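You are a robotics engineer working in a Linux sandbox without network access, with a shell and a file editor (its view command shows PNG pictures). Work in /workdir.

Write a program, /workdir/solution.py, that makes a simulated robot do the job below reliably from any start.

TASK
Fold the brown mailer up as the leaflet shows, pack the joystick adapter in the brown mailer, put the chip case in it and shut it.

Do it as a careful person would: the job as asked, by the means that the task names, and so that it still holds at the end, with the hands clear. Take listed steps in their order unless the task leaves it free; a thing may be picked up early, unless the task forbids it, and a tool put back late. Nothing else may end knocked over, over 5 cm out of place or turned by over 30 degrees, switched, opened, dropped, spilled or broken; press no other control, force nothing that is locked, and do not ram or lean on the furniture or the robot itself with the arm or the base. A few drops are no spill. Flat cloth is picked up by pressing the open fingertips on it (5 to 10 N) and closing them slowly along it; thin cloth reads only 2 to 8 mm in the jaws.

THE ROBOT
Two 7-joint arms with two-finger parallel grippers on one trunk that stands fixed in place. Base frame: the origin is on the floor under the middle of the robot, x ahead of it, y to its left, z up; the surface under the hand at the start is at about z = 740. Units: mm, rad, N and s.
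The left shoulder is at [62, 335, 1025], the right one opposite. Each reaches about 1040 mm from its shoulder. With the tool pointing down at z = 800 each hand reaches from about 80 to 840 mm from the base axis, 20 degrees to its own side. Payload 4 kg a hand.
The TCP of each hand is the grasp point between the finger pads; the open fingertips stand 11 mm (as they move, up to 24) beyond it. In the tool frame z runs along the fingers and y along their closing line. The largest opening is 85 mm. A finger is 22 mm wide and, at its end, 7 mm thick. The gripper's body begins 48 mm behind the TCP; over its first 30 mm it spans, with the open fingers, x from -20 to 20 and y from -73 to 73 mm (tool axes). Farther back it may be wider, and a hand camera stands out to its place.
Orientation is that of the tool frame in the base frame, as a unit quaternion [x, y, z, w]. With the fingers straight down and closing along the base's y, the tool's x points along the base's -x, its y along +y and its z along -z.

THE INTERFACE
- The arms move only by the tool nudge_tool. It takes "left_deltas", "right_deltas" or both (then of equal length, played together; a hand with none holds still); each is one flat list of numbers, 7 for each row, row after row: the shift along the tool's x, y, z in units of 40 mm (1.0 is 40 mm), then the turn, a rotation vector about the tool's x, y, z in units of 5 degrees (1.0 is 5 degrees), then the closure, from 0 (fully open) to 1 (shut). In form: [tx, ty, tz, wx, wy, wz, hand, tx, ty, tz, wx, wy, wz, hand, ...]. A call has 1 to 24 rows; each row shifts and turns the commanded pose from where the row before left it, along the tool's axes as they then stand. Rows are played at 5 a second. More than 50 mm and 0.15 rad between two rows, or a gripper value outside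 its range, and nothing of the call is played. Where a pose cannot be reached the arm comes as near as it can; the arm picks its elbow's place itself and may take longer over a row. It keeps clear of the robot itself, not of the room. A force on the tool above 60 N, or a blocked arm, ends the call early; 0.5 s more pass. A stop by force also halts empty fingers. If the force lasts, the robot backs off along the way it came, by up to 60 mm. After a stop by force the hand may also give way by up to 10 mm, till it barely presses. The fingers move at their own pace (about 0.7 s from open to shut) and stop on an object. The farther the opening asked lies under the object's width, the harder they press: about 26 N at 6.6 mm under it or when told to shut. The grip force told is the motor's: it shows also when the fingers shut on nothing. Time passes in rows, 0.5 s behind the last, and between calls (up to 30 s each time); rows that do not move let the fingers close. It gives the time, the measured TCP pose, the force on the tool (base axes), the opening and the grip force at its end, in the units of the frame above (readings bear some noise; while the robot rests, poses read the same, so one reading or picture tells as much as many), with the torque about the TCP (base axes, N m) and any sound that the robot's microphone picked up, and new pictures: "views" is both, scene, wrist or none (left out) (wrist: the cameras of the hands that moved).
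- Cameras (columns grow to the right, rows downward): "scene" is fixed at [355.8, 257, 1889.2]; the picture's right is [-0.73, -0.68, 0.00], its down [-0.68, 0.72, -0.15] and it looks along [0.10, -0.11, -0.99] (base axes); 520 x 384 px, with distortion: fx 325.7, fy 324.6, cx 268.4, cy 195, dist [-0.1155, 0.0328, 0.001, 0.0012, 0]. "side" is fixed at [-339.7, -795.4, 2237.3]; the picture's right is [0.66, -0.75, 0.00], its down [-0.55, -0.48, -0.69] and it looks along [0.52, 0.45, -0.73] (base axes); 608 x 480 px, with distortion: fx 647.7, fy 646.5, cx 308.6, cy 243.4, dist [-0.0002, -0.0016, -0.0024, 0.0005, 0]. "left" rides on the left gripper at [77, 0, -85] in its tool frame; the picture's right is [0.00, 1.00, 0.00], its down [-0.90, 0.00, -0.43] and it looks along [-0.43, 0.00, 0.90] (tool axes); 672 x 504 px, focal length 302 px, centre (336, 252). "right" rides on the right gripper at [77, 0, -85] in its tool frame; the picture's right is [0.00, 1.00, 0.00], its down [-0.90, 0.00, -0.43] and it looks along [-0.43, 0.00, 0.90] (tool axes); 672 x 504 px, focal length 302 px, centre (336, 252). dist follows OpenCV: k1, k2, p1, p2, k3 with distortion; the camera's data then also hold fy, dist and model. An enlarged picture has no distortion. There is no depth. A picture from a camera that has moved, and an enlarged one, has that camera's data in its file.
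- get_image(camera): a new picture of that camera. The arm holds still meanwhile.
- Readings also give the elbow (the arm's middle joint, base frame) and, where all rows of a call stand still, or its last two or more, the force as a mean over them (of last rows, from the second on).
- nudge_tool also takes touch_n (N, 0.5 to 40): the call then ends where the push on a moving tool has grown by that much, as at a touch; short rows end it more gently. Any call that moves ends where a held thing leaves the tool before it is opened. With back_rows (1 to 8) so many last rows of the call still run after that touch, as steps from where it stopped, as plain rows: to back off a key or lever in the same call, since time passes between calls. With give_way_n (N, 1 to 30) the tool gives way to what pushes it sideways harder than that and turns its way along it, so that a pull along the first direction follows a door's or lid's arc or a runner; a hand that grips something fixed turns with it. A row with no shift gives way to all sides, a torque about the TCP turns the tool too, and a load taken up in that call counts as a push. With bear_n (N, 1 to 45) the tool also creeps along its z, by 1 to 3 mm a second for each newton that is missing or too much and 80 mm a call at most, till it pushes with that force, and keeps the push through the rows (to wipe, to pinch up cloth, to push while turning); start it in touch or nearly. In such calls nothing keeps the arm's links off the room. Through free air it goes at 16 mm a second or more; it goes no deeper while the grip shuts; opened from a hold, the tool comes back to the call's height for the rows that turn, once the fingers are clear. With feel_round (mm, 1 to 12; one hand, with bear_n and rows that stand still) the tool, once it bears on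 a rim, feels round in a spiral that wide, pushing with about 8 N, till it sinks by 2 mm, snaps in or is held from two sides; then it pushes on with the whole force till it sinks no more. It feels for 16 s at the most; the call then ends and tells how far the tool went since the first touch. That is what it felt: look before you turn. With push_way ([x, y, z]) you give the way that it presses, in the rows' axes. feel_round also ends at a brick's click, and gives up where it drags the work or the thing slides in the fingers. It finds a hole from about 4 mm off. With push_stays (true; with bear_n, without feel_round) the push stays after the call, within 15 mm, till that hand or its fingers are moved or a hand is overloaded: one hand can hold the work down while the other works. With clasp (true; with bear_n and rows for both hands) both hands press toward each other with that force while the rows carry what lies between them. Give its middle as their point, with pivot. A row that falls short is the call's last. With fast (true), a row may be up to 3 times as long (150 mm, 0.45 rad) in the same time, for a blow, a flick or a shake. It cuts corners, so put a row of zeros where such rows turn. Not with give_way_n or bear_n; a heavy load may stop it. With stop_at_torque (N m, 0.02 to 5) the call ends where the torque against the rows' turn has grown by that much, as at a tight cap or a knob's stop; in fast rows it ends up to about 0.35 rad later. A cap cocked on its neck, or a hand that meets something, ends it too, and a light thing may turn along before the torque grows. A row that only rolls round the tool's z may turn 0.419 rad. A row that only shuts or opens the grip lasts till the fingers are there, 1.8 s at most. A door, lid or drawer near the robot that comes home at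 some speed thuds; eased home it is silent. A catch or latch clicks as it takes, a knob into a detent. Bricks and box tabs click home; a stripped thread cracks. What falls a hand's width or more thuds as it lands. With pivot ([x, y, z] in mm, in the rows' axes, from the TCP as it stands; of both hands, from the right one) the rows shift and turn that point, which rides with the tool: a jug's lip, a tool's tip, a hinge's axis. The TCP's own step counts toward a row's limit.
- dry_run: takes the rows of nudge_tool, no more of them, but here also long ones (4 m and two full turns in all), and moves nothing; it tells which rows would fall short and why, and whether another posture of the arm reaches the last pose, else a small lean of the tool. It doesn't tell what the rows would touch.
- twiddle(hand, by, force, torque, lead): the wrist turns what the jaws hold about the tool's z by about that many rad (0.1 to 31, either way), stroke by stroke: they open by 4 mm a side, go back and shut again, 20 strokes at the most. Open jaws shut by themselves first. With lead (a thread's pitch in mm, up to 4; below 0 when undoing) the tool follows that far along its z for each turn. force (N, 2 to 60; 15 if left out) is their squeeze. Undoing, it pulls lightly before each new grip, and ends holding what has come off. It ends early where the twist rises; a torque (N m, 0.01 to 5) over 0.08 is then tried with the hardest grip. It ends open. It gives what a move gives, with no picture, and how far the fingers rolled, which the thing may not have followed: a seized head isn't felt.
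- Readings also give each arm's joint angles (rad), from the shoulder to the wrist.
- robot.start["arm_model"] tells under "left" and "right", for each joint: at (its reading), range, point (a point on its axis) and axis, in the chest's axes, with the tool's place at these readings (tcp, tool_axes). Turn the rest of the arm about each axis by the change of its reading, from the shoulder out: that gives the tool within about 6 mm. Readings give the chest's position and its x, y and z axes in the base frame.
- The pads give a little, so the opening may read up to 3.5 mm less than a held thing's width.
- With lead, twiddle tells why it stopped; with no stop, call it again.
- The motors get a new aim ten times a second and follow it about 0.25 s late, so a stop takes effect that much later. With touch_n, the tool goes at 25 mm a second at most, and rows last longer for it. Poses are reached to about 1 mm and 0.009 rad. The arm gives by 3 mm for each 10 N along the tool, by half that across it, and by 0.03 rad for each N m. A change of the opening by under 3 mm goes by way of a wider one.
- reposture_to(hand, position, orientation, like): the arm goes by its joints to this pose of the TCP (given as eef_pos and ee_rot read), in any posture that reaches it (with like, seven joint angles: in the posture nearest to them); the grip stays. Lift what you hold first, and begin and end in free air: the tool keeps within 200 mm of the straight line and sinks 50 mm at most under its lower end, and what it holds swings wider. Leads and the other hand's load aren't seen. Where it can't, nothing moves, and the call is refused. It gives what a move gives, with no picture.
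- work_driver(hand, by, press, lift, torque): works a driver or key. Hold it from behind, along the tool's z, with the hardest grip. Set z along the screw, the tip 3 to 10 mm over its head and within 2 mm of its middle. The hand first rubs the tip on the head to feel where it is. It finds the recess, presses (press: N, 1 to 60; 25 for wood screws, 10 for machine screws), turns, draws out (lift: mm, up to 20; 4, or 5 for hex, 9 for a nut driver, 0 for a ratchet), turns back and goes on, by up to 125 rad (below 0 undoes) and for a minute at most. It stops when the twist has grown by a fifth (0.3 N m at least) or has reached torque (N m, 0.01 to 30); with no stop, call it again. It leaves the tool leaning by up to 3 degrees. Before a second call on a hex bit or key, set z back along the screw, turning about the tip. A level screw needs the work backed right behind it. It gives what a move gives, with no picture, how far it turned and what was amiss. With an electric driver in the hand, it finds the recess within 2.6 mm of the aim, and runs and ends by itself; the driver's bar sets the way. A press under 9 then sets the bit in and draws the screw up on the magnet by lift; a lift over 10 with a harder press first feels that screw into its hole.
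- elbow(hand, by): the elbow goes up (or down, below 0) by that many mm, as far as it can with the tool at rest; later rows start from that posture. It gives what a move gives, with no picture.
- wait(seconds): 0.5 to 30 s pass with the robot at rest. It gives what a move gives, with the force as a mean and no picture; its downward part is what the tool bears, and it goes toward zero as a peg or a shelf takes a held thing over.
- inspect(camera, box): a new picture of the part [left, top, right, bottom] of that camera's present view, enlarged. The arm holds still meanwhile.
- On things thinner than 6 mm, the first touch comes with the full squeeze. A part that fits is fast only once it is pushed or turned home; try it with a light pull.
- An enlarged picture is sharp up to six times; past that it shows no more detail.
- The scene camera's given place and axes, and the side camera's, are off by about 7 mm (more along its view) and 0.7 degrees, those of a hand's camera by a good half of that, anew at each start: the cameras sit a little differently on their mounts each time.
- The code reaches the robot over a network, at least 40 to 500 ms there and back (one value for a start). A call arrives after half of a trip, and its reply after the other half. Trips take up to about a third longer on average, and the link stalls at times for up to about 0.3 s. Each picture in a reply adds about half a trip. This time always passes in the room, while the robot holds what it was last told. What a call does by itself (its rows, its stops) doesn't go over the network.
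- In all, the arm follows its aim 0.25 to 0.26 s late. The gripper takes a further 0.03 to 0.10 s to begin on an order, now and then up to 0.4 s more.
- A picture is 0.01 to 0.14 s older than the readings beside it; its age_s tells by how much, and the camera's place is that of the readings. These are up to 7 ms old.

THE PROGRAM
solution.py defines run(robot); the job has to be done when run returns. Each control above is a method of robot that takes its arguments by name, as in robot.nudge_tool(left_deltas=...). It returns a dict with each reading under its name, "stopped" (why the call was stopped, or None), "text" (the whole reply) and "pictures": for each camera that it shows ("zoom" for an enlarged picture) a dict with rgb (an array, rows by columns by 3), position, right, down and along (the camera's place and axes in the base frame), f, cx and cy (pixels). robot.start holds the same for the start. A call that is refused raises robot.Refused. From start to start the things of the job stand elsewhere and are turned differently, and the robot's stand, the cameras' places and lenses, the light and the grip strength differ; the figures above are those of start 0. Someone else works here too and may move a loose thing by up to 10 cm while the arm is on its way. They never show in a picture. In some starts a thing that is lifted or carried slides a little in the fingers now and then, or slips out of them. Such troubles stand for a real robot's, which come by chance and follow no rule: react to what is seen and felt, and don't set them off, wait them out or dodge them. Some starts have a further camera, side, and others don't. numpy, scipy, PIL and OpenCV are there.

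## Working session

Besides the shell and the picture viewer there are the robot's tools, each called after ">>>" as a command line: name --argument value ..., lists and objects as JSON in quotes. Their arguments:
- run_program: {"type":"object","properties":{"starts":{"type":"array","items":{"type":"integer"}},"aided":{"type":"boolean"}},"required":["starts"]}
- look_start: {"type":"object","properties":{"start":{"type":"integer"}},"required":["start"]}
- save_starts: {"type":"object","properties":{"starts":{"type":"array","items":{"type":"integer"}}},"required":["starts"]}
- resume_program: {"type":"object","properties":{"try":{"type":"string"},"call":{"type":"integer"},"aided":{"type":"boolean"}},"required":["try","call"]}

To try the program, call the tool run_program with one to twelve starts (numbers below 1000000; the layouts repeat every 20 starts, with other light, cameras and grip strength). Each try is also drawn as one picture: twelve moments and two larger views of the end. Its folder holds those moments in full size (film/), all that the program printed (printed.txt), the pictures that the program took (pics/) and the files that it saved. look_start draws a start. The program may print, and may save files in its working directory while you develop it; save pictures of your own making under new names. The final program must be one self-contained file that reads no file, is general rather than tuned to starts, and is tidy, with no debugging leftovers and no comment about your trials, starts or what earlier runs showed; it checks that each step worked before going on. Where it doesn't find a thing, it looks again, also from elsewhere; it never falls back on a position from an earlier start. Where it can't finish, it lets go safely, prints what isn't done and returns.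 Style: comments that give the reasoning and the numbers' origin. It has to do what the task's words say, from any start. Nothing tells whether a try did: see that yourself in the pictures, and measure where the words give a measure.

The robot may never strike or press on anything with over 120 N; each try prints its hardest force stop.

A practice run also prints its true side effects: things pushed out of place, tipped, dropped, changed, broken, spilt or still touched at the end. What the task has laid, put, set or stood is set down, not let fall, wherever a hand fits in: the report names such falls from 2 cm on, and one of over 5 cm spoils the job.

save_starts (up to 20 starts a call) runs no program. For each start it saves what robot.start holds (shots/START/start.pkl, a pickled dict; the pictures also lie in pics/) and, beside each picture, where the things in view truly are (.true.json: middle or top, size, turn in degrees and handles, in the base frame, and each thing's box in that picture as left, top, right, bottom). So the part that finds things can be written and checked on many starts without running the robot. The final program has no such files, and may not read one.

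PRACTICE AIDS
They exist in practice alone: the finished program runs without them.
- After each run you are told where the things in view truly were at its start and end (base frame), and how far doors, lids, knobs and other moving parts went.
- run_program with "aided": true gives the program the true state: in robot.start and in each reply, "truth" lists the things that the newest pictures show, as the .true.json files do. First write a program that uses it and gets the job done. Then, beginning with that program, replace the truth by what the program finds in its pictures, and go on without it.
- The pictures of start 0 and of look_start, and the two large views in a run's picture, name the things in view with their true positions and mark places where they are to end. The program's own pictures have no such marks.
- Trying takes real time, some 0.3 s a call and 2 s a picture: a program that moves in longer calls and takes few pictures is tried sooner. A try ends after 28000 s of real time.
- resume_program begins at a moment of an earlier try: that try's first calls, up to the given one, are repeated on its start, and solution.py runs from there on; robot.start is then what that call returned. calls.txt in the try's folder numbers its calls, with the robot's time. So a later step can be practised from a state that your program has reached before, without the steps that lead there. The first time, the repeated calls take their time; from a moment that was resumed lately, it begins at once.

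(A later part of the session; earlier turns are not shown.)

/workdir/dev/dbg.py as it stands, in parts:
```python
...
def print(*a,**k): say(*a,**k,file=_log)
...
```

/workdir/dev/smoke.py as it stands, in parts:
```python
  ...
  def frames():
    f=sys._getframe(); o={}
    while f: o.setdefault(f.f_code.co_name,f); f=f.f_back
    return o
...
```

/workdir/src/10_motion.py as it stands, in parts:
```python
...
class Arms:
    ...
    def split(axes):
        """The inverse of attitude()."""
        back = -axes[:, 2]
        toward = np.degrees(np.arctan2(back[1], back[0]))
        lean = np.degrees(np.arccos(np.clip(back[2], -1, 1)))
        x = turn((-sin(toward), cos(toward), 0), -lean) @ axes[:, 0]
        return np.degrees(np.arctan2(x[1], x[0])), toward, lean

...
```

```bash
cd /workdir && cat src/50_items.py src/60_lid.py
```

```text
# ---------------------------------------------------------------- the contents
class Item:
    """A thing to pack: its size, and a test for its colour on a picture's `red` and `yellow`."""

    def __init__(self, name, width, length, height, colour):
        self.name, self.width, self.length, self.height, self.colour = name, width, length, height, colour

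    def on_its_side(self):
        return Item(self.name, self.height, self.length, self.width, self.colour)


ADAPTER = Item('joystick adapter', 42, 73, 17,        # tan; its grey plug does not count
               lambda red, yellow: (abs(yellow - 0.19) < 0.06) & (abs(red - 0.69 * yellow + 0.065) < 0.038))
CHIP_CASE = Item('chip case', 38, 76, 16,             # pink
                 lambda red, yellow: red - 0.69 * np.maximum(yellow, 0) > 0.13)
GRASP = 29.5           # TCP over an item's underside: the pads then hold its upper 10 mm
LOW = 22.0             # items are carried low where they can be, so that a slip does no harm


def holds_item(arms, hand):
    return arms.aim[hand].width == 0 and arms.pose(hand).width > 12


def holding(frame, spot, axes, width, rows=None):
    """The hand round an item whose underside has its middle at `spot`."""
    return frame.pose(spot + axes[:, 2] * (tip_reach(width) - GRASP), axes, width, rows=rows)


def way_in(hand, place):
    """The shift that brings an item to where the upright hand can take it: within 680 mm
    of the shoulder, and a hand's breadth from the wall at the table's left end."""
    away = vec(place.x, min(place.y, 380)) - SHOULDER[hand]
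    return SHOULDER[hand] + away * min(1, 680 / np.linalg.norm(away)) - (place.x, place.y)


def item_axes(hand, place):
    """Fingers down and closing across the item, in the roll that suits the wrist. At an
    item too far out the hand leans inward, with its camera on that side."""
    shift = way_in(hand, place)
    if np.linalg.norm(shift) > 1:
        return attitude(1.7 * EASY_ROLL[hand], np.degrees(np.arctan2(shift[1], shift[0])), 22)
    return attitude(EASY_ROLL[hand] + wrap(2 * (place.yaw + 90 - EASY_ROLL[hand])) / 2)


def draw_in(arms, hand, item, place):
    """Presses the shut fingertips on the item and draws it inward; the rubber grips
    better than the table. Returns where it should be then."""
    shift, axes = way_in(hand, place), item_axes(hand, place)
    shift = vec(*shift, 0) * (1 + 45 / np.linalg.norm(shift))
    touch = ROOM.pose((place.x, place.y, item.height + 3), axes, 0)
    arms.move({hand: [touch.shifted(25 * UP, rows=4), touch.shifted(rows=3), touch.pressing(-12 * UP, rows=2)]})
    arms.press(hand, 12)
    end = arms.aim[hand].shifted(shift)
    arms.move({hand: [end, end.shifted(rows=2), end.shifted(15 * UP, rows=2), end.shifted(50 * UP)]}, step=12)
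    return Frame(place.x + shift[0], place.y + shift[1], place.yaw)


def grasp(arms, hand, place):
    """Returns whether the item is in the jaws, lifted a little."""
    camera = Arms.split(arms.aim[hand].axes)[0]
    axes = attitude(camera + wrap(2 * (place.yaw + 90 - camera)) / 2)

    def at(height, width, rows=None):
        return holding(ROOM, vec(place.x, place.y, height), axes, width, rows)

    arms.move({hand: [at(25, 70), at(4, 70, 2), at(0, 70, 2), at(0, 0, 1), at(0, 0, 4)]})
    if 12 < arms.pose(hand).width < 48 and arms.move({hand: [at(LOW, 0, 3)]}, carrying=True) and holds_item(arms, hand):
        return True
    arms.move({hand: [arms.aim[hand].shifted(width=70, rows=3), at(45, 70)]})
    return False


def set_down(arms, hand, frame, spot, axes):
    """Lowers the item till it touches, since it may have slid in the fingers, and lets go.
    Returns whether it was still held at the bottom."""
    width = arms.pose(hand).width + 5
    arms.move({hand: [holding(frame, spot - 5 * UP, axes, 0)]}, step=2, carrying=True, touch_n=2.5)
    held = holds_item(arms, hand)
    here = frame.into(arms.pose(hand).tcp + GRASP * frame.axes @ axes[:, 2])
    here[2] = max(here[2], spot[2])
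    arms.move({hand: [holding(frame, here, axes, 0, 1), holding(frame, here, axes, width, 1),
                      holding(frame, here, axes, width, 2), holding(frame, here - 85 * axes[:, 2], axes, width, 5)]})
    return held


def put_aside(arms, side, spot):
    """Carries the held item toward the table's edge first and then along it, which keeps it off the clothes."""
    hand, axes = HAND_OF[side], attitude(spot.yaw + 90)
    corner = vec(spot.x, side * max(side * arms.aim[hand].tip[1], 200), LOW)
    path = arms.transit(hand, holding(ROOM, corner, axes, 0), 0)
    path += [holding(ROOM, vec(spot.x, spot.y, height), axes, 0) for height in (LOW, 12)]
    return (arms.move({hand: path}, carrying=True) and holds_item(arms, hand)
            and set_down(arms, hand, ROOM, vec(spot.x, spot.y, 0), axes))


def lay_in(arms, box, side):
    """Lays the held item across the box, 30 mm to the hand's own side of the middle: the
    knuckles then just clear the side wall, helped by a lean, and the fingers the other item.
    Returns whether the item was still held at the bottom."""
    hand, axes = HAND_OF[side], attitude(-90, 90 + 90 * side, 4)

    def at(u, v, height, rows=None):
        return holding(box, vec(side * u, v, height), axes, 0, rows)

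    path = arms.transit(hand, at(185, -22, LOW), 0) + [at(170, -22, 85), at(24, -20, 85), at(24, 0, 68, 2),
                                                      at(26, 2, 28, 3), at(30, 2, 22, 2), at(30, 2, 22, 1)]
    laid = (arms.move({hand: path}, carrying=True) and holds_item(arms, hand)
            and set_down(arms, hand, box, vec(side * 30, 2, CARD), axes))
    if laid:
        arms.move({hand: [holding(box, vec(side * 40, -25, 95), axes, arms.aim[hand].width)]})
    return laid


# ---------------------------------------------------------------- the lid (steps 6 and 7)
ALONG = vec(1, 0, 0)


def elevation_of(box):
    """The lid's angle over the box's opening; shut, it is 0."""
    return 180 - box.folds['back'] - box.folds['lid']


def lid_point(elevation, across, reach, inside=0.0, back=90):
    """A point `reach` up the lid and `inside` off its inner face, with the back wall at the angle `back`."""
    hinge = vec(across, WALL_V, CARD / 2) + (LID_V - WALL_V) * vec(0, cos(back), sin(back))
    return hinge + turn(ALONG, -elevation) @ vec(0, -reach, -inside)


def crease_tuck(arms, box):
    """Pinches the tuck flap from its end and rolls it about its hinge. It is left to spring
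    back to about 55 degrees, as its spring against the front wall holds the lid shut."""
    hand, upright, now, fold = 'left', elevation_of(box), box.folds['tuck'], 110

    def at(angle, width, across=64, rows=None):
        roll = turn(ALONG, angle + 90 - upright)
        point = lid_point(upright, across, LID, back=box.folds['back']) + roll @ vec(0, 0, 26)
        return box.pose(point, roll @ attitude(0, 0, 90), width, rows=rows)

    arms.go(hand, at(now, 60, 175), 150)
    arms.set_elbow(hand, 60)
    arms.move({hand: [at(now, 60, 90), at(now, 60, rows=2), at(now, 0, rows=1), at(now, 0, rows=3)]})
    if not pinches_card(arms, 1):
        raise Setback('the tuck flap is not in the jaws')
    arms.move({hand: [at(a, 0) for a in np.linspace(now, fold, 14)] + [at(fold, 0, rows=2)]})
    arms.move({hand: [at(a, 0) for a in np.linspace(fold, 55, 8)] + [at(55, 30, rows=1), at(55, 30, rows=2), at(55, 30, 175)]})


def wing_pose(box, side, angle, out=0):
    """The shut tips behind a wing, low down, where the push does not bend the lid back."""
    axes, upright = outward(side, 62, np.interp(angle, (60, 140), (0, 12))), elevation_of(box)
    tilt = turn(ALONG, 90 - upright)
    along, normal = tilt @ vec(side * cos(angle), -sin(angle), 0), tilt @ vec(side * sin(angle), cos(angle), 0)
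    tips = 11 * abs(normal @ axes[:, 0]) + 5 * abs(normal @ axes[:, 1])
    root = lid_point(upright, side * WING_U, 42, back=box.folds['back'])
    return box.pose(root + along * 38 + normal * (CARD / 2 + tips + out), axes, 0)


def crease_wing(arms, box, side):
    """Folds a wing almost flat onto the lid, from where it springs back to a right angle."""
    hand, fold = HAND_OF[side], 172
    start = wing_pose(box, side, -10, 20)
    path = [wing_pose(box, side, a) for a in list(range(-10, fold - 10, 12)) + [fold - 5, fold]]
    arms.go(hand, start.shifted(box.axes @ vec(side * 55, 0, 20)), 120)
    arms.move({hand: [start] + path[:9]})
    arms.move({hand: path[9:] + [path[-1].shifted(rows=12)]})
    arms.move({hand: path[-3:8:-2] + [wing_pose(box, side, 85, 10), wing_pose(box, side, 85, 75).shifted(20 * UP)]})


def steady_pose(box, side, up=0):
    """The open fingertips on top of a side wall, outside the way of the lid and its wing."""
    bearing = 90 - 90 * side
    return box.pose((side * 97, 0, 63.5 + up), attitude(bearing, bearing, 30), 50)


def straddle(box, side, elevation, tuck, width=None, lean=None, rows=None):
    """Jaws astride the lid's ridge: one pad's end on the lid, the other on the tuck flap.
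    Width and lean follow from those two points unless they are given."""
    on_lid = lid_point(elevation, side * 30, LID - 31, -CARD / 2)
    on_tuck = lid_point(elevation, side * 30, LID) + turn(ALONG, tuck - elevation) @ vec(0, -28, CARD / 2)
    span = on_lid - on_tuck
    lean = max(np.degrees(np.arctan2(-span[2], span[1])), -28) if lean is None else lean      # the wrist goes to -38
    axes = attitude(90 + 90 * side, 90, lean)
    return box.pose(on_lid, axes, np.linalg.norm(span) if width is None else width, np.sign(axes[1, 1]), rows)


def shut_lid(arms, box, side):
    """Lowers the lid with one finger, bends the tuck flap in with the other till its edge
    is behind the front wall, and presses the lid home."""
    hand, holder = HAND_OF[side], HAND_OF[-side]

    def at(*where, **how):
        return straddle(box, side, *where, **how)

    arms.go(holder, steady_pose(box, -side, 25).shifted(box.axes @ vec(-side * 25, 0, 0)), 90)
    arms.move({holder: [steady_pose(box, -side, 8), steady_pose(box, -side).shifted(rows=2),
                        steady_pose(box, -side).pressing(-22 * UP, rows=3)]})
    arms.press(holder, 18)
    # The flap bends only while the lid's own spring holds against the push: 20 degrees under its rest.
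    tuck, top, low = box.folds['tuck'], elevation_of(box) + 11, np.clip(elevation_of(box) - 20, 15, 50)
    down = [at(e, tuck, OPEN, np.interp(e, (15, 50, 55, 80), (15, 40, 40, 22)))
            for e in np.linspace(top, low, int((top - low) / 5) + 2)]
    arms.go(hand, down[0].shifted(-75 * down[0].axes[:, 2]), 250)
    arms.move({hand: down}, step=15)
    # The flap's edge clears the front wall from 30 degrees up, and is behind it from a fold of 104 on.
    bend = [(low, tuck), (max(low - 4, 15), 76), (max(low - 8, 24), 90), (max(low - 12, 34), 102), (36, 114), (36, 114)]
    arms.move({hand: [at(low, tuck, lean=Arms.split(down[-1].axes)[2], rows=3)] + [at(*step, rows=3) for step in bend]})
    if arms.force(hand) @ box.axes[:, 1] < -1.5:       # the bent flap pushes back with about 4 N
        give = arms.aim[hand].tip - arms.pose(hand).tip
        arms.move({hand: [at(e, 114, rows=2).shifted(give) for e in (35, 28, 22, 22)]})
        arms.move({hand: [at(21, 0, 70, -15, rows=4)] + [at(e, 0, 70, -15, rows=2) for e in (15, 10, 5, -1, -4)]})
        arms.press(hand, 9)
        # A stroke to the front draws the back wall upright, should the push have leant it out.
        arms.move({hand: [arms.aim[hand].shifted(box.axes @ vec(0, -14, 0), rows=5)]})
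        # The hinge's crease loses some of its spring while the lid is held down.
        arms.wait(6)
    arms.move({hand: [arms.aim[hand].shifted(140 * UP, 70, rows=9)]})
    arms.move({holder: [arms.aim[holder].shifted(30 * UP, rows=3)]})
```

```bash
cd /workdir && cat src/90_job.py; cat dev/mk.sh dev/dbg.py dev/smoke.py
```

```text
# ---------------------------------------------------------------- the job
class Job:
    """The steps of the job. Each starts from what was last seen, and returns whether it is seen to be done."""

    def __init__(self, robot):
        self.arms = Arms(robot)
        self.eyes = Eyes(self.arms)
        self.box = None
        self.places, self.sides = {}, {}       # for each item, where it was last seen and which hand packs it
        self.holder = None                     # the side of the hand that pinches the front wall
        self.unsure = []                       # hinges that were worked on since the last look
        self.rooms = {}                        # on each side, a spot to put an item aside
        self.attempt = 0

    def steps(self):
        return [('find the blank and the things to pack', self.survey),
                ('clear the work place', self.clear_place),
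                ('bring the blank to the work place', self.bring_blank),
                ('fold up the back wall', self.back_wall),
                ('fold up the front wall', self.front_wall),
                ('fold in the left ears', lambda: self.ears(1, -60)),
                ('fold in the right ears', lambda: self.ears(-1, -10)),
                ('stand the back wall upright', self.square_up),
                ('roll and lock the right side wall', lambda: self.side_wall(-1, -10)),
                ('roll and lock the left side wall', lambda: self.side_wall(1, -130)),
                ('pack the joystick adapter', lambda: self.pack(ADAPTER)),
                ('pack the chip case', lambda: self.pack(CHIP_CASE)),
                ('fold the tuck flap', self.tuck_flap),
                ('fold in the left wing', lambda: self.wing(1, -130)),
                ('fold in the right wing', lambda: self.wing(-1, -10)),
                ('shut the lid', self.lid)]

    def carry_out(self, step):
        for attempt in range(4):
            self.attempt = attempt
            try:
                if step():
                    return
            except Setback as setback:
                print('Trying again:', setback)
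                self.let_everything_go()
                self.seek_mailer()
        raise Trouble('it did not work in four tries')

    def let_everything_go(self):
        """The holder goes last, so that the box stays put while the other hand backs out."""
        for side in sorted(HAND_OF, key=lambda side: side == self.holder):
            hand = HAND_OF[side]
            if holds_item(self.arms, hand) and self.eyes.edge:
                now = self.arms.aim[hand]
                set_down(self.arms, hand, ROOM, vec(*now.tip[:2], 0), now.axes)
            self.arms.withdraw(hand)
        self.holder = None

    # ---- looking
    def survey(self):
        start = [self.eyes.picture(*shown) for shown in self.arms.robot.start['pictures'].items() if shown[0] != 'side']
        # The left hand may start so near the wall that its camera has no room to swing round.
        now = self.arms.aim['left']
        self.arms.travel({'left': [now.shifted(vec(0, min(260 - now.tip[1], 0), 0))]})
        for pictures in chain([start], self.eyes.look_around()):
            self.box = self.box or self.eyes.find_blank(pictures)
            self.eyes.edge = self.eyes.edge or find_edge(pictures)
            for item in (ADAPTER, CHIP_CASE):
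                self.places[item] = self.places.get(item) or self.eyes.edge and find_item(pictures, item, self.eyes.edge)
            if self.box and all(self.places.values()):
                self.sides = dict(zip(sorted(self.places, key=lambda item: self.places[item].y), (-1, 1)))
                self.rooms = {side: find_room(pictures, side, self.eyes.edge) for side in HAND_OF}
                return True
        raise Trouble('not all of them are to be seen')

    def expect(self, folds):
        self.box, self.unsure = self.box.folded(folds), self.unsure + list(folds)

    def see(self, pictures):
        box = find_mailer(pictures, self.box, self.unsure, 100)
        if box is None:
            raise Setback('the mailer is not as it should be')
        self.box, self.unsure = box, []

    def seek_mailer(self):
        for pictures in self.eyes.look_around():
            box = find_mailer(pictures, self.box, self.unsure, 200) if self.box else None
            if box:
                self.box, self.unsure = box, []
                return
        raise Trouble('the mailer is not to be seen')

    def watch(self, side):
        """Looks at the box from two heights at one end."""
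        hand = HAND_OF[side]
        self.arms.go(hand, rest_pose(self.box, side), 100)
        pictures = self.eyes.pictures(hand)
        self.arms.travel({hand: [high_pose(self.box, side)]})
        pictures += self.eyes.pictures(hand)
        self.arms.travel({hand: [rest_pose(self.box, side)]})
        self.see(pictures)

    def watch_front(self):
        """Looks at the long walls from two places before the front."""
        pictures = []
        for spot, camera in (((-110, -170, 210), 215), ((-12, -150, 170), 180)):
            self.arms.go('left', self.box.pose(spot, attitude(camera, -90, 15), OPEN), 50)
            pictures += self.eyes.pictures('left')
        self.see(pictures)

    def seek_item(self, item):
        """Looks from where the hand is, then from higher up, then from the lookouts. An item
        that has slipped may lie on its side; at last a glimpse of a part of it will do."""
        side = self.sides[item]
        hand, seen = HAND_OF[side], []

        def views():
            yield self.eyes.pictures(hand)
            now = self.arms.aim[hand]
            self.arms.travel({hand: [now.shifted(max(TABLE + 190 - now.tip[2], 20) * UP, 70)]})
            yield self.eyes.pictures(hand, 'scene')
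            yield from self.eyes.look_around([side])

        for pictures in views():
            seen += pictures
            place = find_item(pictures, item, self.eyes.edge) or find_item(pictures[:1], item.on_its_side(), self.eyes.edge, 7)
            if place:
                break
        self.places[item] = place or find_item(seen, item, self.eyes.edge, 30)
        if not self.places[item]:
            raise Trouble('the %s is not to be seen' % item.name)
        return self.places[item]

    # ---- handling
    def release(self):
        if self.holder:
            let_go(self.arms, self.box, self.holder)
        self.holder = None

    def present(self, side, y):
        """The other hand takes the front wall and brings the box to `y`, for this side's hand to
        work on. The farther that hand has to lean out, the farther the box moves away from it."""
        arms, goal = self.arms, end_place(self.eyes.edge, y)
        if self.holder == -side and pinches_card(arms, -side) and self.box.near(goal, 7, 2.5):
            return
        for _ in range(3):
            self.release()
            clear = end_place(self.eyes.edge, side * max(side * self.box.y, side * y))
            arms.go(HAND_OF[side], rest_pose(clear, side), 100)
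            take_wall(arms, self.box, -side)
            self.holder = -side
            if not (pinches_card(arms, -side) and carry(arms, self.box, -side, goal)):
                break
            self.box = self.box.at(goal)
            self.watch(side)
            if self.box.near(goal, 7, 2.5):            # else the wall has slid in the jaws
                arms.set_elbow(HAND_OF[side], 50 + 20 * side)
                return
        raise Setback('the front wall is not held')

    def is_inside(self, item):
        return (abs(self.box.into(self.places[item].origin)[:2]) < (80, 52)).all()

    def pick_up(self, item):
        """Looks once more from just above the item, since someone may have moved it meanwhile."""
        arms, hand = self.arms, HAND_OF[self.sides[item]]
        for _ in range(8):
            aim = self.places[item]
            hover = holding(ROOM, vec(aim.x, aim.y, 45), item_axes(hand, aim), 70)
            arms.go(hand, hover, 120 if np.linalg.norm(hover.tip - arms.aim[hand].tip) > 60 else 0)
            place = self.seek_item(item)
            off = Rotation.from_matrix(arms.aim[hand].axes.T @ item_axes(hand, place)).as_rotvec(degrees=True)
            if (np.linalg.norm(arms.aim[hand].tip - hover.tip) > 10 or not place.near(aim, 25)
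                    or np.hypot(*off[:2]) > 15 or abs(wrap(2 * off[2])) > 40):
                continue
            if np.linalg.norm(way_in(hand, place)) > 1:
                self.places[item] = draw_in(arms, hand, item, place)
            elif grasp(arms, hand, place):
                return
        raise Trouble('the %s cannot be picked up' % item.name)

    # ---- the steps
    def clear_place(self):
        for item, side in self.sides.items():
            if side * self.places[item].y < (250 if side > 0 else 335):
                self.pick_up(item)
                if not put_aside(self.arms, side, self.rooms[side]):
                    self.arms.withdraw(HAND_OF[side])
                self.seek_item(item)
                if side * self.places[item].y < 335:
                    return False
        return True

    def bring_blank(self):
        """Ends with two looks from each hand at the whole blank, which fix their cameras' mounts to a millimetre."""
        for _ in range(8):
            self.box = slide_blank(self.arms, self.eyes, self.box)
            pictures = self.eyes.pictures(*HANDS)
            self.box = self.eyes.find_blank(pictures, self.box) or self.box
            if self.box.near(work_place(self.eyes.edge), 20, 4):
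                break
        else:
            return False
        for camera, height in ((40, 190), (-110, 250)):
            views = {hand: ROOM.pose((self.box.x, self.box.y - 50 + side * 165, height), attitude(side * camera), OPEN)
                     for side, hand in HAND_OF.items()}
            self.arms.travel({hand: self.arms.transit(hand, view, 150) for hand, view in views.items()})
            pictures += self.eyes.pictures(*HANDS)
        seen = self.eyes.find_blank(pictures, self.box)
        if seen is None:
            raise Setback('the blank is not at the work place')
        self.box = seen
        return seen.near(work_place(self.eyes.edge), 25, 5)

    def back_wall(self):
        box = self.box
        # An ear's foot rests on the side wall's panel, which bends it back.
        self.expect({'back': 90})
        self.box = self.box.folded({'lid': -10, 'tuck': 8, ('ear', 1, 1): -26, ('ear', -1, 1): -26})
        raise_lid(self.arms, box)
        crease_back_wall(self.arms, box)
        self.watch_front()
        return self.box.folds['back'] > 70

    def front_wall(self):
        box = self.box
        self.expect({'front': 90})
        self.box = self.box.folded({('ear', 1, -1): -18, ('ear', -1, -1): -18})
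        fold_front_wall(self.arms, box)
        self.watch_front()
        return self.box.folds['front'] > 75

    def ears(self, side, y):
        self.present(side, y)
        ears = [('ear', side, end) for end in (1, -1)]
        for ear in ears:
            if self.box.folds[ear] < 60:
                self.expect({ear: 88})
                fold_ear(self.arms, self.box, side, ear[2])
        self.watch(side)
        return all(self.box.folds[ear] >= 60 for ear in ears)

    def square_up(self):
        if self.box.folds['back'] < 85:
            self.present(-1, -10)
            right_back_wall(self.arms, self.box, -1, 5 * self.attempt)
            self.expect({'back': 90})
            self.watch(-1)
        return self.box.folds['back'] > 83

    def side_wall(self, side, y):
        self.present(side, y)
        arms, box = self.arms, self.box
        self.expect({('outer', side): 90, ('top', side): 82, ('inner', side): 98})
        self.box = self.box.folded({'front': 90, ('ear', side, 1): 90, ('ear', side, -1): 90})
        if box.folds['outer', side] < 25:
            raise_side(arms, box, side)
        if box.folds['outer', side] < 75:
            roll_side(arms, box, side)
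        else:
            arms.go(HAND_OF[side], end_pose(box, side, (82, 95), -4, 40, 0), 100)
        clicked = lock_side(arms, box, side)
        self.watch(side)
        # Unlocked, it would spring open; so one that stands after a second squeeze holds too.
        return self.box.folds['outer', side] >= 75 and (clicked or self.attempt > 0)

    def pack(self, item):
        side = self.sides[item]
        self.release()
        if not self.is_inside(item):
            self.pick_up(item)
            if lay_in(self.arms, self.box, side):
                self.places[item] = Frame(*self.box.out((side * 30, 2, 0))[:2], self.box.yaw)
            else:
                self.arms.withdraw(HAND_OF[side])
                self.seek_item(item)
        packed = self.is_inside(item)
        self.watch(side)
        return packed

    def tuck_flap(self):
        self.present(1, -130)
        box = self.box
        self.expect({'tuck': 57})
        crease_tuck(self.arms, box)
        self.watch(1)
        return self.box.folds['tuck'] > 40

    def wing(self, side, y):
        self.present(side, y)
        self.expect({('wing', side): 88})
        crease_wing(self.arms, self.box, side)
        self.watch(side)
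        return self.box.folds['wing', side] > 72

    def lid(self):
        self.release()
        self.watch(-1)
        box = self.box
        self.expect({'lid': 90, 'tuck': 90})
        shut_lid(self.arms, box, -1)
        self.arms.go('left', rest_pose(box, 1), 100)
        self.watch(-1)
        return elevation_of(self.box) < 12


def run(robot):
    job = Job(robot)
    steps = job.steps()
    try:
        while steps:
            job.carry_out(steps[0][1])
            del steps[0]
        print('The mailer is folded, packed and shut.')
    except (Trouble, Setback, robot.Refused) as trouble:
        print('Stopped: %s. Not done: %s.' % (trouble, '; '.join(name for name, _ in steps)))
        with suppress(Setback, robot.Refused):
            job.let_everything_go()
#!/bin/sh
# usage: dev/mk.sh  < run-function   -> solution.py = src + dbg + stdin
cd /workdir; cat src/*.py dev/dbg.py dev/edges.py dev/stage0.py > solution.py; cat >> solution.py; python3 -m py_compile solution.py

# ---- dev helpers
np.set_printoptions(precision=1,suppress=True,linewidth=200)
class Dbg: frame=ROOM; n=0; T={}; joints=False; quiet=False; both=False
def short(n): return ''.join(w[0] for w in n.split()[2:]) if n.startswith('brown mailer ') else n[:4]
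def note_truth(r,show=True):
    T=r.get('truth') or []
    o=[]
    for t in T:
        Dbg.T[t['name']]=t
        if t['name']=='brown mailer': o.append(f" M{Dbg.frame.into(t['centre'])} y{wrap(t['yaw']-Dbg.frame.yaw):.1f} t{t['tilt']}")
        if 'now' in t and abs(t['now'])>0.9:
            k=short(t['name']); k={'brown mailer left lid wing':'lW','brown mailer right lid wing':'rW'}.get(t['name'],k)
            o.append(k+f"={t['now']:.0f}")
    if show and T and not Dbg.quiet: print('    T',' '.join(sorted(o)))
class Spy:
    def __init__(s,r): s.r=r; s.start=dict(r.start); s.start.setdefault('arm_model',ARM_MODEL); s.Refused=r.Refused; note_truth(r.start,False)
    def __getattr__(s,k):
        def f(**kw):
            r=getattr(s.r,k)(**kw); Dbg.n+=1
            if k in('get_image','inspect'): note_truth(r,False)
            if k=='nudge_tool' and r['stopped']: print(f'#{Dbg.n} STOP',list(kw)[:2],r['stopped'][:200],r['left_ft_force'],r['right_ft_force'])
            if k=='reposture_to': print(f'#{Dbg.n} ~elbow',r['left_elbow'][1],r['right_elbow'][1],r['stopped'] or '')
            return r
        return f
_move=Arms.move; _wait=Arms.wait
import sys
def who():
    f=sys._getframe(3)
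    if f.f_code.co_name=='travel':
        f=f.f_back
        if f.f_code.co_name=='go': f=f.f_back
        return '~'+f.f_code.co_name[:11]
    return f.f_code.co_name[:11]
def _report(a,hands,paths=None):
    F=Dbg.frame
    if Dbg.quiet and not a.reply['stopped']: return
    for h in hands:
        p=a.pose(h); s=''
        if paths:
            g=paths[h][-1]; s=f'd{(p.tip-g.tip)@F.axes} e{np.degrees(Rotation.from_matrix(p.axes.T@g.axes).magnitude()):.0f}'
        q=np.array(a.reply[h+'_joint angles']); lim=np.array([3.05,2.2,3.05,2.53,3.05,2.04,3.05]); near=[f'J{i+1}={q[i]:.2f}' for i in range(7) if abs(q[i])>lim[i]-0.2 or (i==3 and q[i]<0.3)]
        print(f"#{Dbg.n} {who()} {a.reply['time_s']:.0f}s {h[0]} {F.into(p.tip)} {s} F{a.force(h)@F.axes} w{p.width:.1f}",*near,f"ey{a.reply[h+'_elbow'][1]:.0f}",(' '.join(f'{x:.2f}' for x in q) if Dbg.joints else ''),(a.reply['stopped'] or '')[8:100],a.reply.get('heard',''))
def move(a,paths,step=40,**kw):
    try: return _move(a,paths,step,**kw)
    finally: _report(a,list(paths),paths)
def wait(a,t): _wait(a,t); _report(a,HANDS)
Arms.move=move; Arms.wait=wait
def peek(a,cam='side'):
    return a.robot.get_image(camera=cam)
def true_frame(a,cam='scene',name='brown mailer'):
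    Dbg.T.pop(name,None)
    for c in (cam,'side','left','right'):
        peek(a,c)
        if name in Dbg.T: break
    t=Dbg.T[name]; f=Frame(t['centre'][0],t['centre'][1],t['yaw'])
    if name=='brown mailer': Dbg.frame=f
    return f
def variant(a,opts):
    t=Dbg.T['brown mailer']['centre']; L=list(EDGES); k=min(range(20),key=lambda i:np.hypot(L[i][0]-t[0],L[i][1]-t[1]))
    v=opts.get(k,list(opts.values())[0]); print('variant',v); return v
def quiet(q): Dbg.quiet=q
ARM_MODEL={'left': {'at': [0.59481, 0.55536, 1.00932, 1.44374, -0.47037, 1.39871, -2.71626], 'range': [[-3.05433, 3.05433], [-2.19911, 2.19911], [-3.05433, 3.05433], [0.03491, 2.53073], [-3.05433, 3.05433], [-2.04204, 2.04204], [-3.05433, 3.05433]], 'point': [[60.0, 330.0, -128.4], [63.0, 334.5, 0.0], [158.5, 277.6, 178.8], [252.2, 210.0, 354.7], [441.2, 289.4, 316.3], [536.3, 332.3, 298.2], [536.5, 332.1, 130.7]], 'axis': [[0.0, 0.0, -1.0], [0.5603, 0.8283, 0.0], [0.4367, -0.2954, 0.8497], [-0.2974, 0.844, 0.4463], [0.8975, 0.4065, -0.1707], [-0.4126, 0.9109, -0.0002], [0.0006, 0.0, -1.0]], 'slides': [False, False, False, False, False, False, False], 'tcp': [536.6, 332.1, -11.3], 'tool_axes': [[-1.0, 0.0, -0.0006], [0.0, 1.0, 0.0], [0.0006, 0.0, -1.0]]}, 'right': {'at': [0.19321, 0.59498, -0.48398, 1.19398, 0.26721, 1.41354, 2.49512], 'range': [[-3.05433, 3.05433], [-2.19911, 2.19911], [-3.05433, 3.05433], [0.03491, 2.53073], [-3.05433, 3.05433], [-2.04204, 2.04204], [-3.05433, 3.05433]], 'point': [[60.0, -330.0, -128.4], [61.0, -335.3, 0.0], [178.0, -318.9, 174.2], [290.2, -291.2, 350.1], [451.0, -162.1, 319.1], [534.4, -98.9, 302.5], [534.4, -98.8, 135.1]], 'axis': [[0.0, 0.0, 1.0], [-0.192, 0.9814, 0.0], [-0.5501, -0.1076, -0.8281], [-0.548, 0.7948, 0.2608], [-0.7883, -0.595, 0.1566], [-0.6024, 0.7982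, -0.0001], [-0.0001, 0.0, 1.0]], 'slides': [False, False, False, False, False, False, False], 'tcp': [534.4, -98.8, -7.0], 'tool_axes': [[-1.0, 0.0, -0.0001], [0.0, 1.0, 0.0], [0.0001, 0.0, -1.0]]}}
_log=open('log.txt','w',buffering=1); say=print
def print(*a,**k): say(*a,**k,file=_log)
_find_blank=Eyes.find_blank
def find_blank(e,pictures,near=None):
    b=_find_blank(e,pictures,near); store('blank',pictures,near=near and (near.x,near.y,near.yaw))
    if b: Dbg.frame=b
    print(f'@{Dbg.looks} blank',b and f'{b.x:.0f},{b.y:.0f},{b.yaw:.1f} s{b.share:.2f} {against(b)}'); Dbg.T={k:v for k,v in Dbg.T.items() if 'mailer' not in k}
    return b
Eyes.find_blank=find_blank
# kinematic fake robot: catches crashes and over-long rows; eyes see what is expected
import sys,os,pickle,json,glob,numpy as np
from scipy.spatial.transform import Rotation as R
os.makedirs('/workdir/tmp/smoke',exist_ok=True); os.chdir('/workdir/tmp/smoke')
def one(n):
  S=pickle.load(open(f'/workdir/shots/{n}/start.pkl','rb'))
  G={}; exec(compile(open('/workdir/solution.py').read(),'solution.py','exec'),G)
  def frames():
    f=sys._getframe(); o={}
    while f: o.setdefault(f.f_code.co_name,f); f=f.f_back
    return o
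  class Fake:
    Refused=KeyError
    def __init__(s): s.start=dict(S); s.r={k:v for k,v in S.items() if k not in('pictures','arm_model')}; s.r['stopped']=None; s.calls=s.pics=0; s.far=(0,'')
    def nudge_tool(s,**kw):
        s.calls+=1; L=[len(kw[k]) for k in kw if k.endswith('deltas')]; assert len(set(L))==1 and 7<=L[0]<=168,L
        F=frames()
        for h in('left','right'):
            if h+'_deltas' not in kw: continue
            p=np.array(s.r[h+'_eef_pos'],float); A=R.from_quat(s.r[h+'_ee_rot'])
            for row in np.reshape(kw[h+'_deltas'],(-1,7)):
                assert np.linalg.norm(row[:3])*40<=50 and np.radians(np.linalg.norm(row[3:6])*5)<=0.15 and 0<=row[6]<=1,row
                p=p+A.apply(row[:3]*40); A=A*R.from_rotvec(np.radians(row[3:6]*5)); w=85*(1-row[6])
                q=list(s.r[h+'_joint angles']); q[6]+=np.radians(row[5]*5)*(-1 if h=='right' else 1); s.r[h+'_joint angles']=q
                if s.calls>2:
                    y=(p+A.apply([(x,y,z) for x,Y,z in((97,18,-81),(97,18,-115),(76,46,-135),(-53,22,-82),(13,w/2+33,-25),(-13,w/2+33,-25),(13,70,-75),(-13,70,-75),(0,w/2+14,20),(50,50,-310),(-50,50,-310)) for y in(Y,-Y)]))[:,1].max()
                    s.far=max(s.far,(round(y),[k for k in F if k not in('frames','nudge_tool','f','move','travel','go')][0]))
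            if w<1: w=40 if {'grasp','put_aside','lay_in'}&set(F) else 3 if {'take_wall','carry','raise_side','crease_tuck'}&set(F) else w
            s.r[h+'_eef_pos']=p.tolist(); s.r[h+'_ee_rot']=A.as_quat().tolist(); s.r[h+'_width']=w
            s.r[h+'_ft_force']=[0,0,0]
            if 'bear_n' in kw: s.r[h+'_ft_force']=(-A.apply(kw['push_way'])*kw['bear_n']).tolist()
        s.r['time_s']+=L[0]/35+0.8; s.r['heard']='click, click'; s.r['left_elbow']=[250,250,1350]
        return dict(s.r)
    def wait(s,seconds): s.r['time_s']+=seconds; return dict(s.r)
    def reposture_to(s,**kw): return dict(s.r)
    def get_image(s,camera): s.pics+=1; return dict(pictures={camera:S['pictures'][camera]},text='',stopped=None)
  if 'Dbg' in G: G['Dbg'].save=False
  fit,fi=G['fit_mailer'],G['find_item']
  G['fit_mailer']=lambda p,b,*a,**k: fit(p,b,*a,**k) if 'survey' in frames() else (b,1)
  G['find_mailer']=lambda p,b,*a,**k: b.folded({'back':78}) if 'ears' in frames() else b
  def find_item(p,item,*a):
    F=frames()
    if 'survey' in F: return fi(p,item,*a)
    j=F['seek_item'].f_locals['self']
    return j.places[item] if 'pick_up' in F else j.rooms[j.sides[item]]
  G['find_item']=find_item
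  f=Fake(); G['run'](f); print(n,'ok',f.calls,'calls',f.pics,'pics',round(f.r['time_s']),'s; farthest left',f.far)
for n in sys.argv[1:]: one(int(n))
```

```bash
cd /workdir && cat dev/stage0.py; cat dev/resume.py; sh dev/mk.sh </dev/null; python3 dev/smoke.py 4 11 7 2>&1 | tail -20; tail -3 tmp/smoke/log.txt
```

```text
import pickle,time,traceback
def true_name(k):
    if isinstance(k,str): return 'brown mailer '+{'back':'back wall','front':'front wall','lid':'lid','tuck':'tuck flap'}[k]
    return 'brown mailer '+('right ' if k[1]>0 else 'left ')+({'outer':'outer wall','top':'wall top','inner':'inner wall','wing':'lid wing'}.get(k[0]) or ('back ear' if k[2]>0 else 'front ear'))
def tag(k): return k[:2] if isinstance(k,str) else k[0][0]+''.join('+' if x>0 else '-' for x in k[1:])
Dbg.looks=0; Dbg.save=True; Dbg.share=0
_picture=Eyes.picture
def picture(e,camera,data=None):
    data=data or e.arms.robot.get_image(camera=camera)['pictures'][camera]
    p=_picture(e,camera,data); k=e.arms.reply
    p.keep=dict(camera=camera,data=data,mount=e.mounts.get(camera,np.zeros(6)),grippers={h:(k[h+'_eef_pos'],k[h+'_ee_rot'],k[h+'_width']) for h in HANDS})
    return p
Eyes.picture=picture
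def store(kind,pictures,**extra):
    Dbg.looks+=1
    if Dbg.save: pickle.dump(dict(tag=kind,views=[dict(p.keep,data=dict(p.keep['data'],rgb=cv2.imencode('.png',p.keep['data']['rgb'])[1])) for p in pictures],truth=dict(Dbg.T),**extra),open(f'look_{Dbg.looks:02d}_{kind}.pkl','wb'))
_find_mailer=find_mailer; _fit=fit_mailer; _find_item=find_item
def fit_mailer(*a,**k):
    b,g=_fit(*a,**k); b.share=g
    if k.get('mounts'): print('  mounts',{c:m for c,m in k['mounts'].items()},f'{g:.2f}',against(b))
    return b,g
def against(b):
    t=Dbg.T.get('brown mailer')
    return f"err{Frame(*t['centre'][:2],t['yaw']).into(b.origin)[:2]} {wrap(b.yaw-t['yaw']):.1f}" if t else ''
def find_mailer(pictures,box,unsure=(),span=0):
    t=time.process_time(); b=_find_mailer(pictures,box,unsure,span)
    store('box',pictures,prior=(box.x,box.y,box.yaw),folds=dict(box.folds),unsure=list(unsure),span=span)
    if b is None: print(f'@{Dbg.looks} NO MAILER')
    else:
        Dbg.frame=b; T=lambda k:Dbg.T.get(true_name(k),{}).get('now')
        print(f'@{Dbg.looks} {b.x:.0f},{b.y:.0f},{b.yaw:.1f} s{b.share:.2f} cpu{time.process_time()-t:.1f}',against(b),' '.join(f"{tag(k)}={v:.0f}"+(f'/{T(k):.0f}' if T(k) is not None else '') for k,v in b.folds.items() if k in unsure or isinstance(k,str) or (T(k) is not None and abs(T(k)-v)>8)))
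    Dbg.T={k:v for k,v in Dbg.T.items() if 'mailer' not in k}
    return b
def find_item(pictures,item,edge,tolerance=12):
    f=_find_item(pictures,item,edge,tolerance); t=Dbg.T.get(item.name)
    if tolerance==12: store('item',pictures,name=item.name,edge=edge)
    print(f'@{Dbg.looks} {item.name[:4]} tol{tolerance}',f and f'{f.x:.0f},{f.y:.0f},{f.yaw:.0f}',t and (t['centre'],t['yaw'],t['tilt']))
    return f
ITEMS={'a':ADAPTER,'c':CHIP_CASE}
def state(j):
    r=lambda x:round(float(x),2); F=lambda f:(r(f.x),r(f.y),r(f.yaw))
    return dict(box=F(j.box),folds={k:r(v) for k,v in j.box.folds.items()},edge=r(j.edge),holder=j.holder,mounts={c:[r(x) for x in m] for c,m in j.eyes.mounts.items()},
      places={k:F(j.places[i]) for k,i in ITEMS.items()},rooms={s:F(f) for s,f in j.rooms.items()},widths={h:r(j.arms.aim[h].width) for h in HANDS})
_carry_out=Job.carry_out; _steps=Job.steps; _init=Job.__init__
Dbg.state=None; Dbg.first=0; Dbg.last=99; Dbg.only=None
def init(j,robot):
    _init(j,Spy(robot)); S=Dbg.state
    if S:
        j.box=Mailer(*S['box'],S['folds']); j.edge=S['edge']; j.holder=S['holder']; j.eyes.mounts={c:np.array(m) for c,m in S['mounts'].items()}; Dbg.frame=j.box
        j.places={ITEMS[k]:Frame(*f) for k,f in S['places'].items()}; j.sides={ADAPTER:1,CHIP_CASE:-1}; j.rooms={s:Frame(*f) for s,f in S['rooms'].items()}
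        for h,w in S['widths'].items(): j.arms.resync(h,w)
def steps(j):
    def wrapped(k,name,step):
        def f():
            if k and not j.attempt: open('states.txt','a').write(f'{k} {Dbg.n} {state(j)}\n')
            print(f'== {k} {name} try {j.attempt} #{Dbg.n} {j.arms.reply["time_s"]:.0f}s')
            if j.attempt: say(f'retry {k} {name}')
            return step()
        return name,f
    return [wrapped(k,*s) for k,s in enumerate(_steps(j)) if Dbg.first<=k<=Dbg.last]
Job.__init__=init; Job.steps=steps
def print(*a,**k):
    say(*a,**k,file=_log)
    if a and str(a[0]).startswith(('Stopped','Trying','The mailer')): say(*a)
# usage: python3 dev/resume.py RUNDIR STEP [LAST] [offset] < extra  -> builds solution.py, prints the call number
import sys,subprocess
d,k=sys.argv[1],sys.argv[2]; last=sys.argv[3] if len(sys.argv)>3 else 99
l=[l for l in open(f'/workdir/runs/{d}/states.txt') if l.split()[0]==k][0].split(' ',2)
subprocess.run(['sh','dev/mk.sh'],input=f'Dbg.state={l[2]}Dbg.first={k}; Dbg.last={last}; Dbg.n={l[1]}\n'+sys.stdin.read(),text=True,cwd='/workdir'); print('call',l[1])
Traceback (most recent call last):
  File "/workdir/dev/smoke.py", line 48, in <module>
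    for n in sys.argv[1:]: one(int(n))
                           ~~~^^^^^^^^
  File "/workdir/dev/smoke.py", line 47, in one
    f=Fake(); G['run'](f); print(n,'ok',f.calls,'calls',f.pics,'pics',round(f.r['time_s']),'s; farthest left',f.far)
              ~~~~~~~~^^^
  File "solution.py", line 1655, in run
    job.carry_out(steps[0][1])
    ~~~~~~~~~~~~~^^^^^^^^^^^^^
  File "solution.py", line 1384, in carry_out
    if step():
       ~~~~^^
  File "solution.py", line 1790, in f
    if k and not j.attempt: open('states.txt','a').write(f'{k} {Dbg.n} {state(j)}\n')
                                                                        ~~~~~^^^
  File "solution.py", line 1777, in state
    return dict(box=F(j.box),folds={k:r(v) for k,v in j.box.folds.items()},edge=r(j.edge),holder=j.holder,mounts={c:[r(x) for x in m] for c,m in j.eyes.mounts.items()},
                                                                                  ^^^^^^
AttributeError: 'Job' object has no attribute 'edge'
@1 blank 510,218,-101.2 s0.96 
@2 joys tol12 546,485,107 None
@3 chip tol12 653,-33,70 None
```

```bash
cd /workdir && sed -i 's/edge=r(j.edge)/edge=r(j.eyes.edge)/; s/j.edge=S/j.eyes.edge=S/' dev/stage0.py && sh dev/mk.sh </dev/null; python3 dev/smoke.py 4 11 7 2>&1 | tail -20; tail -3 tmp/smoke/log.txt; cat tmp/lid.py
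```

```text
  File "/workdir/dev/smoke.py", line 47, in one
    f=Fake(); G['run'](f); print(n,'ok',f.calls,'calls',f.pics,'pics',round(f.r['time_s']),'s; farthest left',f.far)
              ~~~~~~~~^^^
  File "solution.py", line 1655, in run
    job.carry_out(steps[0][1])
    ~~~~~~~~~~~~~^^^^^^^^^^^^^
  File "solution.py", line 1384, in carry_out
    if step():
       ~~~~^^
  File "solution.py", line 1793, in f
    return step()
  File "solution.py", line 1540, in bring_blank
    self.box = slide_blank(self.arms, self.eyes, self.box)
               ~~~~~~~~~~~^^^^^^^^^^^^^^^^^^^^^^^^^^^^^^^^
  File "solution.py", line 821, in slide_blank
    seen = eyes.find_blank(eyes.pictures(*HANDS), box)
  File "solution.py", line 1731, in find_blank
    print(f'@{Dbg.looks} blank',b and f'{b.x:.0f},{b.y:.0f},{b.yaw:.1f} s{b.share:.2f} {against(b)}'); Dbg.T={k:v for k,v in Dbg.T.items() if 'mailer' not in k}
                                                                          ^^^^^^^
AttributeError: 'Mailer' object has no attribute 'share'
#18 ~slide_blank 32s r [108.1  77.5  93. ] d[0. 0. 0.] e0 F[0. 0. 0.] w85.0 ey-303   click, click
#19 ~elbow 250 -302.9 
#20 ~elbow 250 -302.9 
def tr(arms,label,cams=('side',)):
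    Dbg.T={}
    for c in cams: arms.robot.get_image(camera=c)
    g=lambda k:Dbg.T.get(true_name(k),{}).get('now'); t=Dbg.T.get('brown mailer')
    s=' '.join(f'{tag(k)}={g(k):.1f}' for k in ('front','back','lid','tuck',('wing',1),('wing',-1)) if g(k) is not None)
    if None not in (g('back'),g('lid'),g('tuck')):
        e=180-g('back')-g('lid'); p=lid_point(e,0,LID,0,g('back'))+turn(ALONG,g('tuck')-e)@vec(0,-55,0); s+=f' e={e:.1f} tip{p[1:]}'
    print('TR',label,s,t and (Dbg.frame.into(t['centre'])[:2],round(wrap(t['yaw']-Dbg.frame.yaw),1),t['tilt']))
import inspect
src=open('solution.py').read() if False else None
_mv=Arms.move
def mv(a,paths,step=40,**kw):
    f=sys._getframe(1)
    if f.f_code.co_name=='shut_lid' and list(paths)==['right'] and len(paths['right'])>1 and Dbg.trace:
        P=paths['right']; n=len(P); cuts={7:(2,3,4,5,7),4:(1,2,4),6:(1,6)}.get(n,(n,)); k=0
        for c in cuts:
            r=_mv(a,{'right':P[k:c]},step,**kw); k=c; tr(a,f'{n}:{c}',('side',))
        return r
    return _mv(a,paths,step,**kw)
Arms.move=mv; Dbg.trace=True
def pop(j):
    arms=j.arms; j.release(); box=j.box; side=-1; hand,holder='right','left'
    arms.go(holder, steady_pose(box, -side, 25).shifted(box.axes @ vec(-side * 25, 0, 0)), 90)
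    arms.move({holder: [steady_pose(box, -side, 8), steady_pose(box, -side).shifted(rows=2), steady_pose(box, -side).pressing(-22 * UP, rows=3)]})
    def flat(e):
        axes = attitude(0, 90, np.interp(e,(20,60),(0,40)))
        return box.pose(lid_point(e, side * 30, LID - 31, -CARD / 2), axes, 0)
    s=flat(110); arms.go(hand,s.shifted(-75*s.axes[:,2]),250)
    arms.move({hand:[flat(e) for e in range(110,0,-7)]},step=15); arms.wait(5)
    arms.move({hand:[arms.aim[hand].shifted(90*UP)],holder:[arms.aim[holder].shifted(30*UP)]}); tr(arms,'popped')
    j.expect({'lid':54,'tuck':46})
```

```bash
cd /workdir && python3 - <<'E'
import re
s=open('dev/smoke.py').read()
s=s.replace("G['fit_mailer']=lambda p,b,*a,**k: fit(p,b,*a,**k) if 'survey' in frames() else (b,1)","G['Mailer'].share=1; G['fit_mailer']=lambda p,b,*a,**k: fit(p,b,*a,**k) if 'survey' in frames() else (b,1)")
s=s.replace("            if 'bear_n' in kw:","            if 'shut_lid' in F and h=='right': s.r[h+'_ft_force']=[2.,0,0]\n            if 'bear_n' in kw:")
open('dev/smoke.py','w').write(s)
E
python3 dev/smoke.py 4 11 7 2>&1 | tail -20; tail -3 tmp/smoke/log.txt
python3 - <<'E'
import re,glob,numpy as np
for f in sorted(glob.glob('/workdir/runs/047_*/log.txt')):
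    for l in open(f):
        m=re.search(r'd\[([^\]]*)\] e(\d+) F\[([^\]]*)\]',l)
        if m:
            d=np.array(m[1].split(),float); F=np.array(m[3].split(),float)
            if (np.linalg.norm(d)>6 or int(m[2])>3) and np.linalg.norm(F)<3: print(f[14:26],l.strip()[:170])
E
```

```text
The mailer is folded, packed and shut.
4 ok 302 calls 51 pics 626 s; farthest left (507, 'pick_up')
The mailer is folded, packed and shut.
11 ok 301 calls 51 pics 628 s; farthest left (448, 'press')
The mailer is folded, packed and shut.
7 ok 311 calls 55 pics 646 s; farthest left (512, 'pick_up')
#372 ~watch 644s r [ 72.8 180.  250. ] d[0. 0. 0.] e0 F[0. 0. 0.] w85.0 ey-321   click, click
#374 ~watch 646s r [-17.2 190.  130. ] d[0. 0. 0.] e0 F[0. 0. 0.] w0.0 ey-321   click, click
The mailer is folded, packed and shut.
047_start0/l #62 kink_flap 138s r [  5.  270.4  32.5] d[ 0.7 -6.3 -1.4] e1 F[-0.1 -0.3  0. ] w40.0 ey-214
047_start0/l #93 kink_flap 224s l [  -9.6 -105.6   34.7] d[2.4 7.1 0.8] e1 F[-0.5 -0.3 -0.3] w39.7 ey125
047_start0/l #113 ~watch 280s l [  82.1 -127.5  253.5] d[-2.2  4.7  3.5] e0 F[-0.3 -0.6 -0.2] w85.0 ey223
047_start0/l #208 ~watch 504s l [188.7 -74.  134.6] d[-1.3 -4.   4.6] e0 F[-0.7 -0.6  0.1] w0.0 ey151
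047_start0/l #227 set_down 554s l [29.7  2.4 12.5] d[0.1 0.4 9.1] e0 F[ 0.2 -1.2  0.7] w42.0 ey-20  in row 9 (left hand): the force on the tool changed by as much as was asked; the co
047_start0/l #240 set_down 584s r [-28.9   1.4  10.3] d[ 0.8 -0.6  6.8] e0 F[-0.8 -0.3  0.2] w38.0 ey-175  in row 12 (right hand): the force on the tool changed by as much as was aske
047_start0/l #390 shut_lid 920s l [97.9 -1.  92.5] d[ 0.9 -1.   9.9] e1 F[-0.   0.4 -0.2] w49.8 ey136
047_start11/ #9 set_down 29s r [ 474.  -365.1    7.5] d[ 1.5 -0.1  7.1] e0 F[ 1.9 -1.3  1.2] w37.8 ey-370  in row 9 (right hand): the force on the tool changed by as much as was asked
047_start11/ #78 ~fold_front_ 164s r [  3.8 -11.2  29.9] d[-1.2 -6.2 -0.1] e0 F[0. 0. 1.] w0.0 ey-25
047_start11/ #85 kink_flap 177s l [  -9.5 -105.1   35. ] d[2.5 7.6 1. ] e1 F[-0.2  1.  -0.2] w40.4 ey120
047_start11/ #202 ~watch 424s l [190.8 -68.1 124.3] d[ 0.8  1.9 -5.7] e0 F[-0.2 -0.4 -0.4] w0.0 ey145
047_start11/ #219 set_down 468s l [30.6  1.2 10.9] d[ 0.9 -0.8  7.5] e0 F[-0.   0.1  0.8] w42.0 ey-20  in row 14 (left hand): the force on the tool changed by as much as was asked; th
047_start11/ #238 set_down 500s r [-29.9   1.9  11.1] d[-0.3 -0.1  7.6] e0 F[-0.1 -0.3  0.1] w37.9 ey-165  in row 11 (right hand): the force on the tool changed by as much as was aske
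047_start13/ #10 set_down 25s r [ 340.3 -364.8    7. ] d[0.3 0.2 6.6] e0 F[0.1 0.  0.7] w37.9 J4=2.38 ey-365  in row 9 (right hand): the force on the tool changed by as much as was as
047_start13/ #241 set_down 476s l [29.3  2.6 12.4] d[-0.3  0.6  8.9] e0 F[ 0.6 -0.2  0.7] w42.2 ey-19  in row 11 (left hand): the force on the tool changed by as much as was asked; th
047_start13/ #254 set_down 500s r [-29.2   1.6  11.9] d[ 0.4 -0.4  8.5] e0 F[-0.3 -0.5  0.7] w38.0 ey-151  in row 10 (right hand): the force on the tool changed by as much as was aske
047_start15/ #7 set_down 24s r [ 340.3 -364.3    6.9] d[0.3 0.7 6.4] e0 F[0.4 0.7 0.2] w37.7 J4=2.40 ey-311  in row 8 (right hand): the force on the tool changed by as much as was ask
047_start15/ #224 set_down 507s l [29.2  2.1 12.8] d[-0.4  0.1  9.4] e0 F[0.8 0.5 1.2] w41.9 ey-26  in row 11 (left hand): the force on the tool changed by as much as was asked; the c
047_start15/ #237 set_down 534s r [-29.    2.4  10.8] d[0.6 0.4 7.4] e0 F[0.2 0.2 1. ] w38.1 ey-165  in row 11 (right hand): the force on the tool changed by as much as was asked; the
047_start4/l #7 set_down 24s r [ 370.6 -364.8    7.9] d[0.6 0.2 7.5] e0 F[ 0.3 -0.4 -0.1] w37.8 ey-367  in row 7 (right hand): the force on the tool changed by as much as was asked; t
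047_start4/l #197 set_down 442s l [29.7  2.1 11.5] d[0.1 0.1 8.1] e0 F[-0.1 -0.3 -0.1] w42.0 ey-38  in row 11 (left hand): the force on the tool changed by as much as was asked; the c
047_start4/l #210 set_down 467s r [-28.6   2.4  11.1] d[1.  0.4 7.6] e0 F[-0.2  0.3  0.4] w38.0 ey-265  in row 12 (right hand): the force on the tool changed by as much as was asked; 
047_start7/l #10 set_down 30s r [ 417.  -365.3    7.8] d[-0.5 -0.3  7.3] e0 F[-0.6 -0.4  0. ] w38.1 ey-363  in row 8 (right hand): the force on the tool changed by as much as was aske
```

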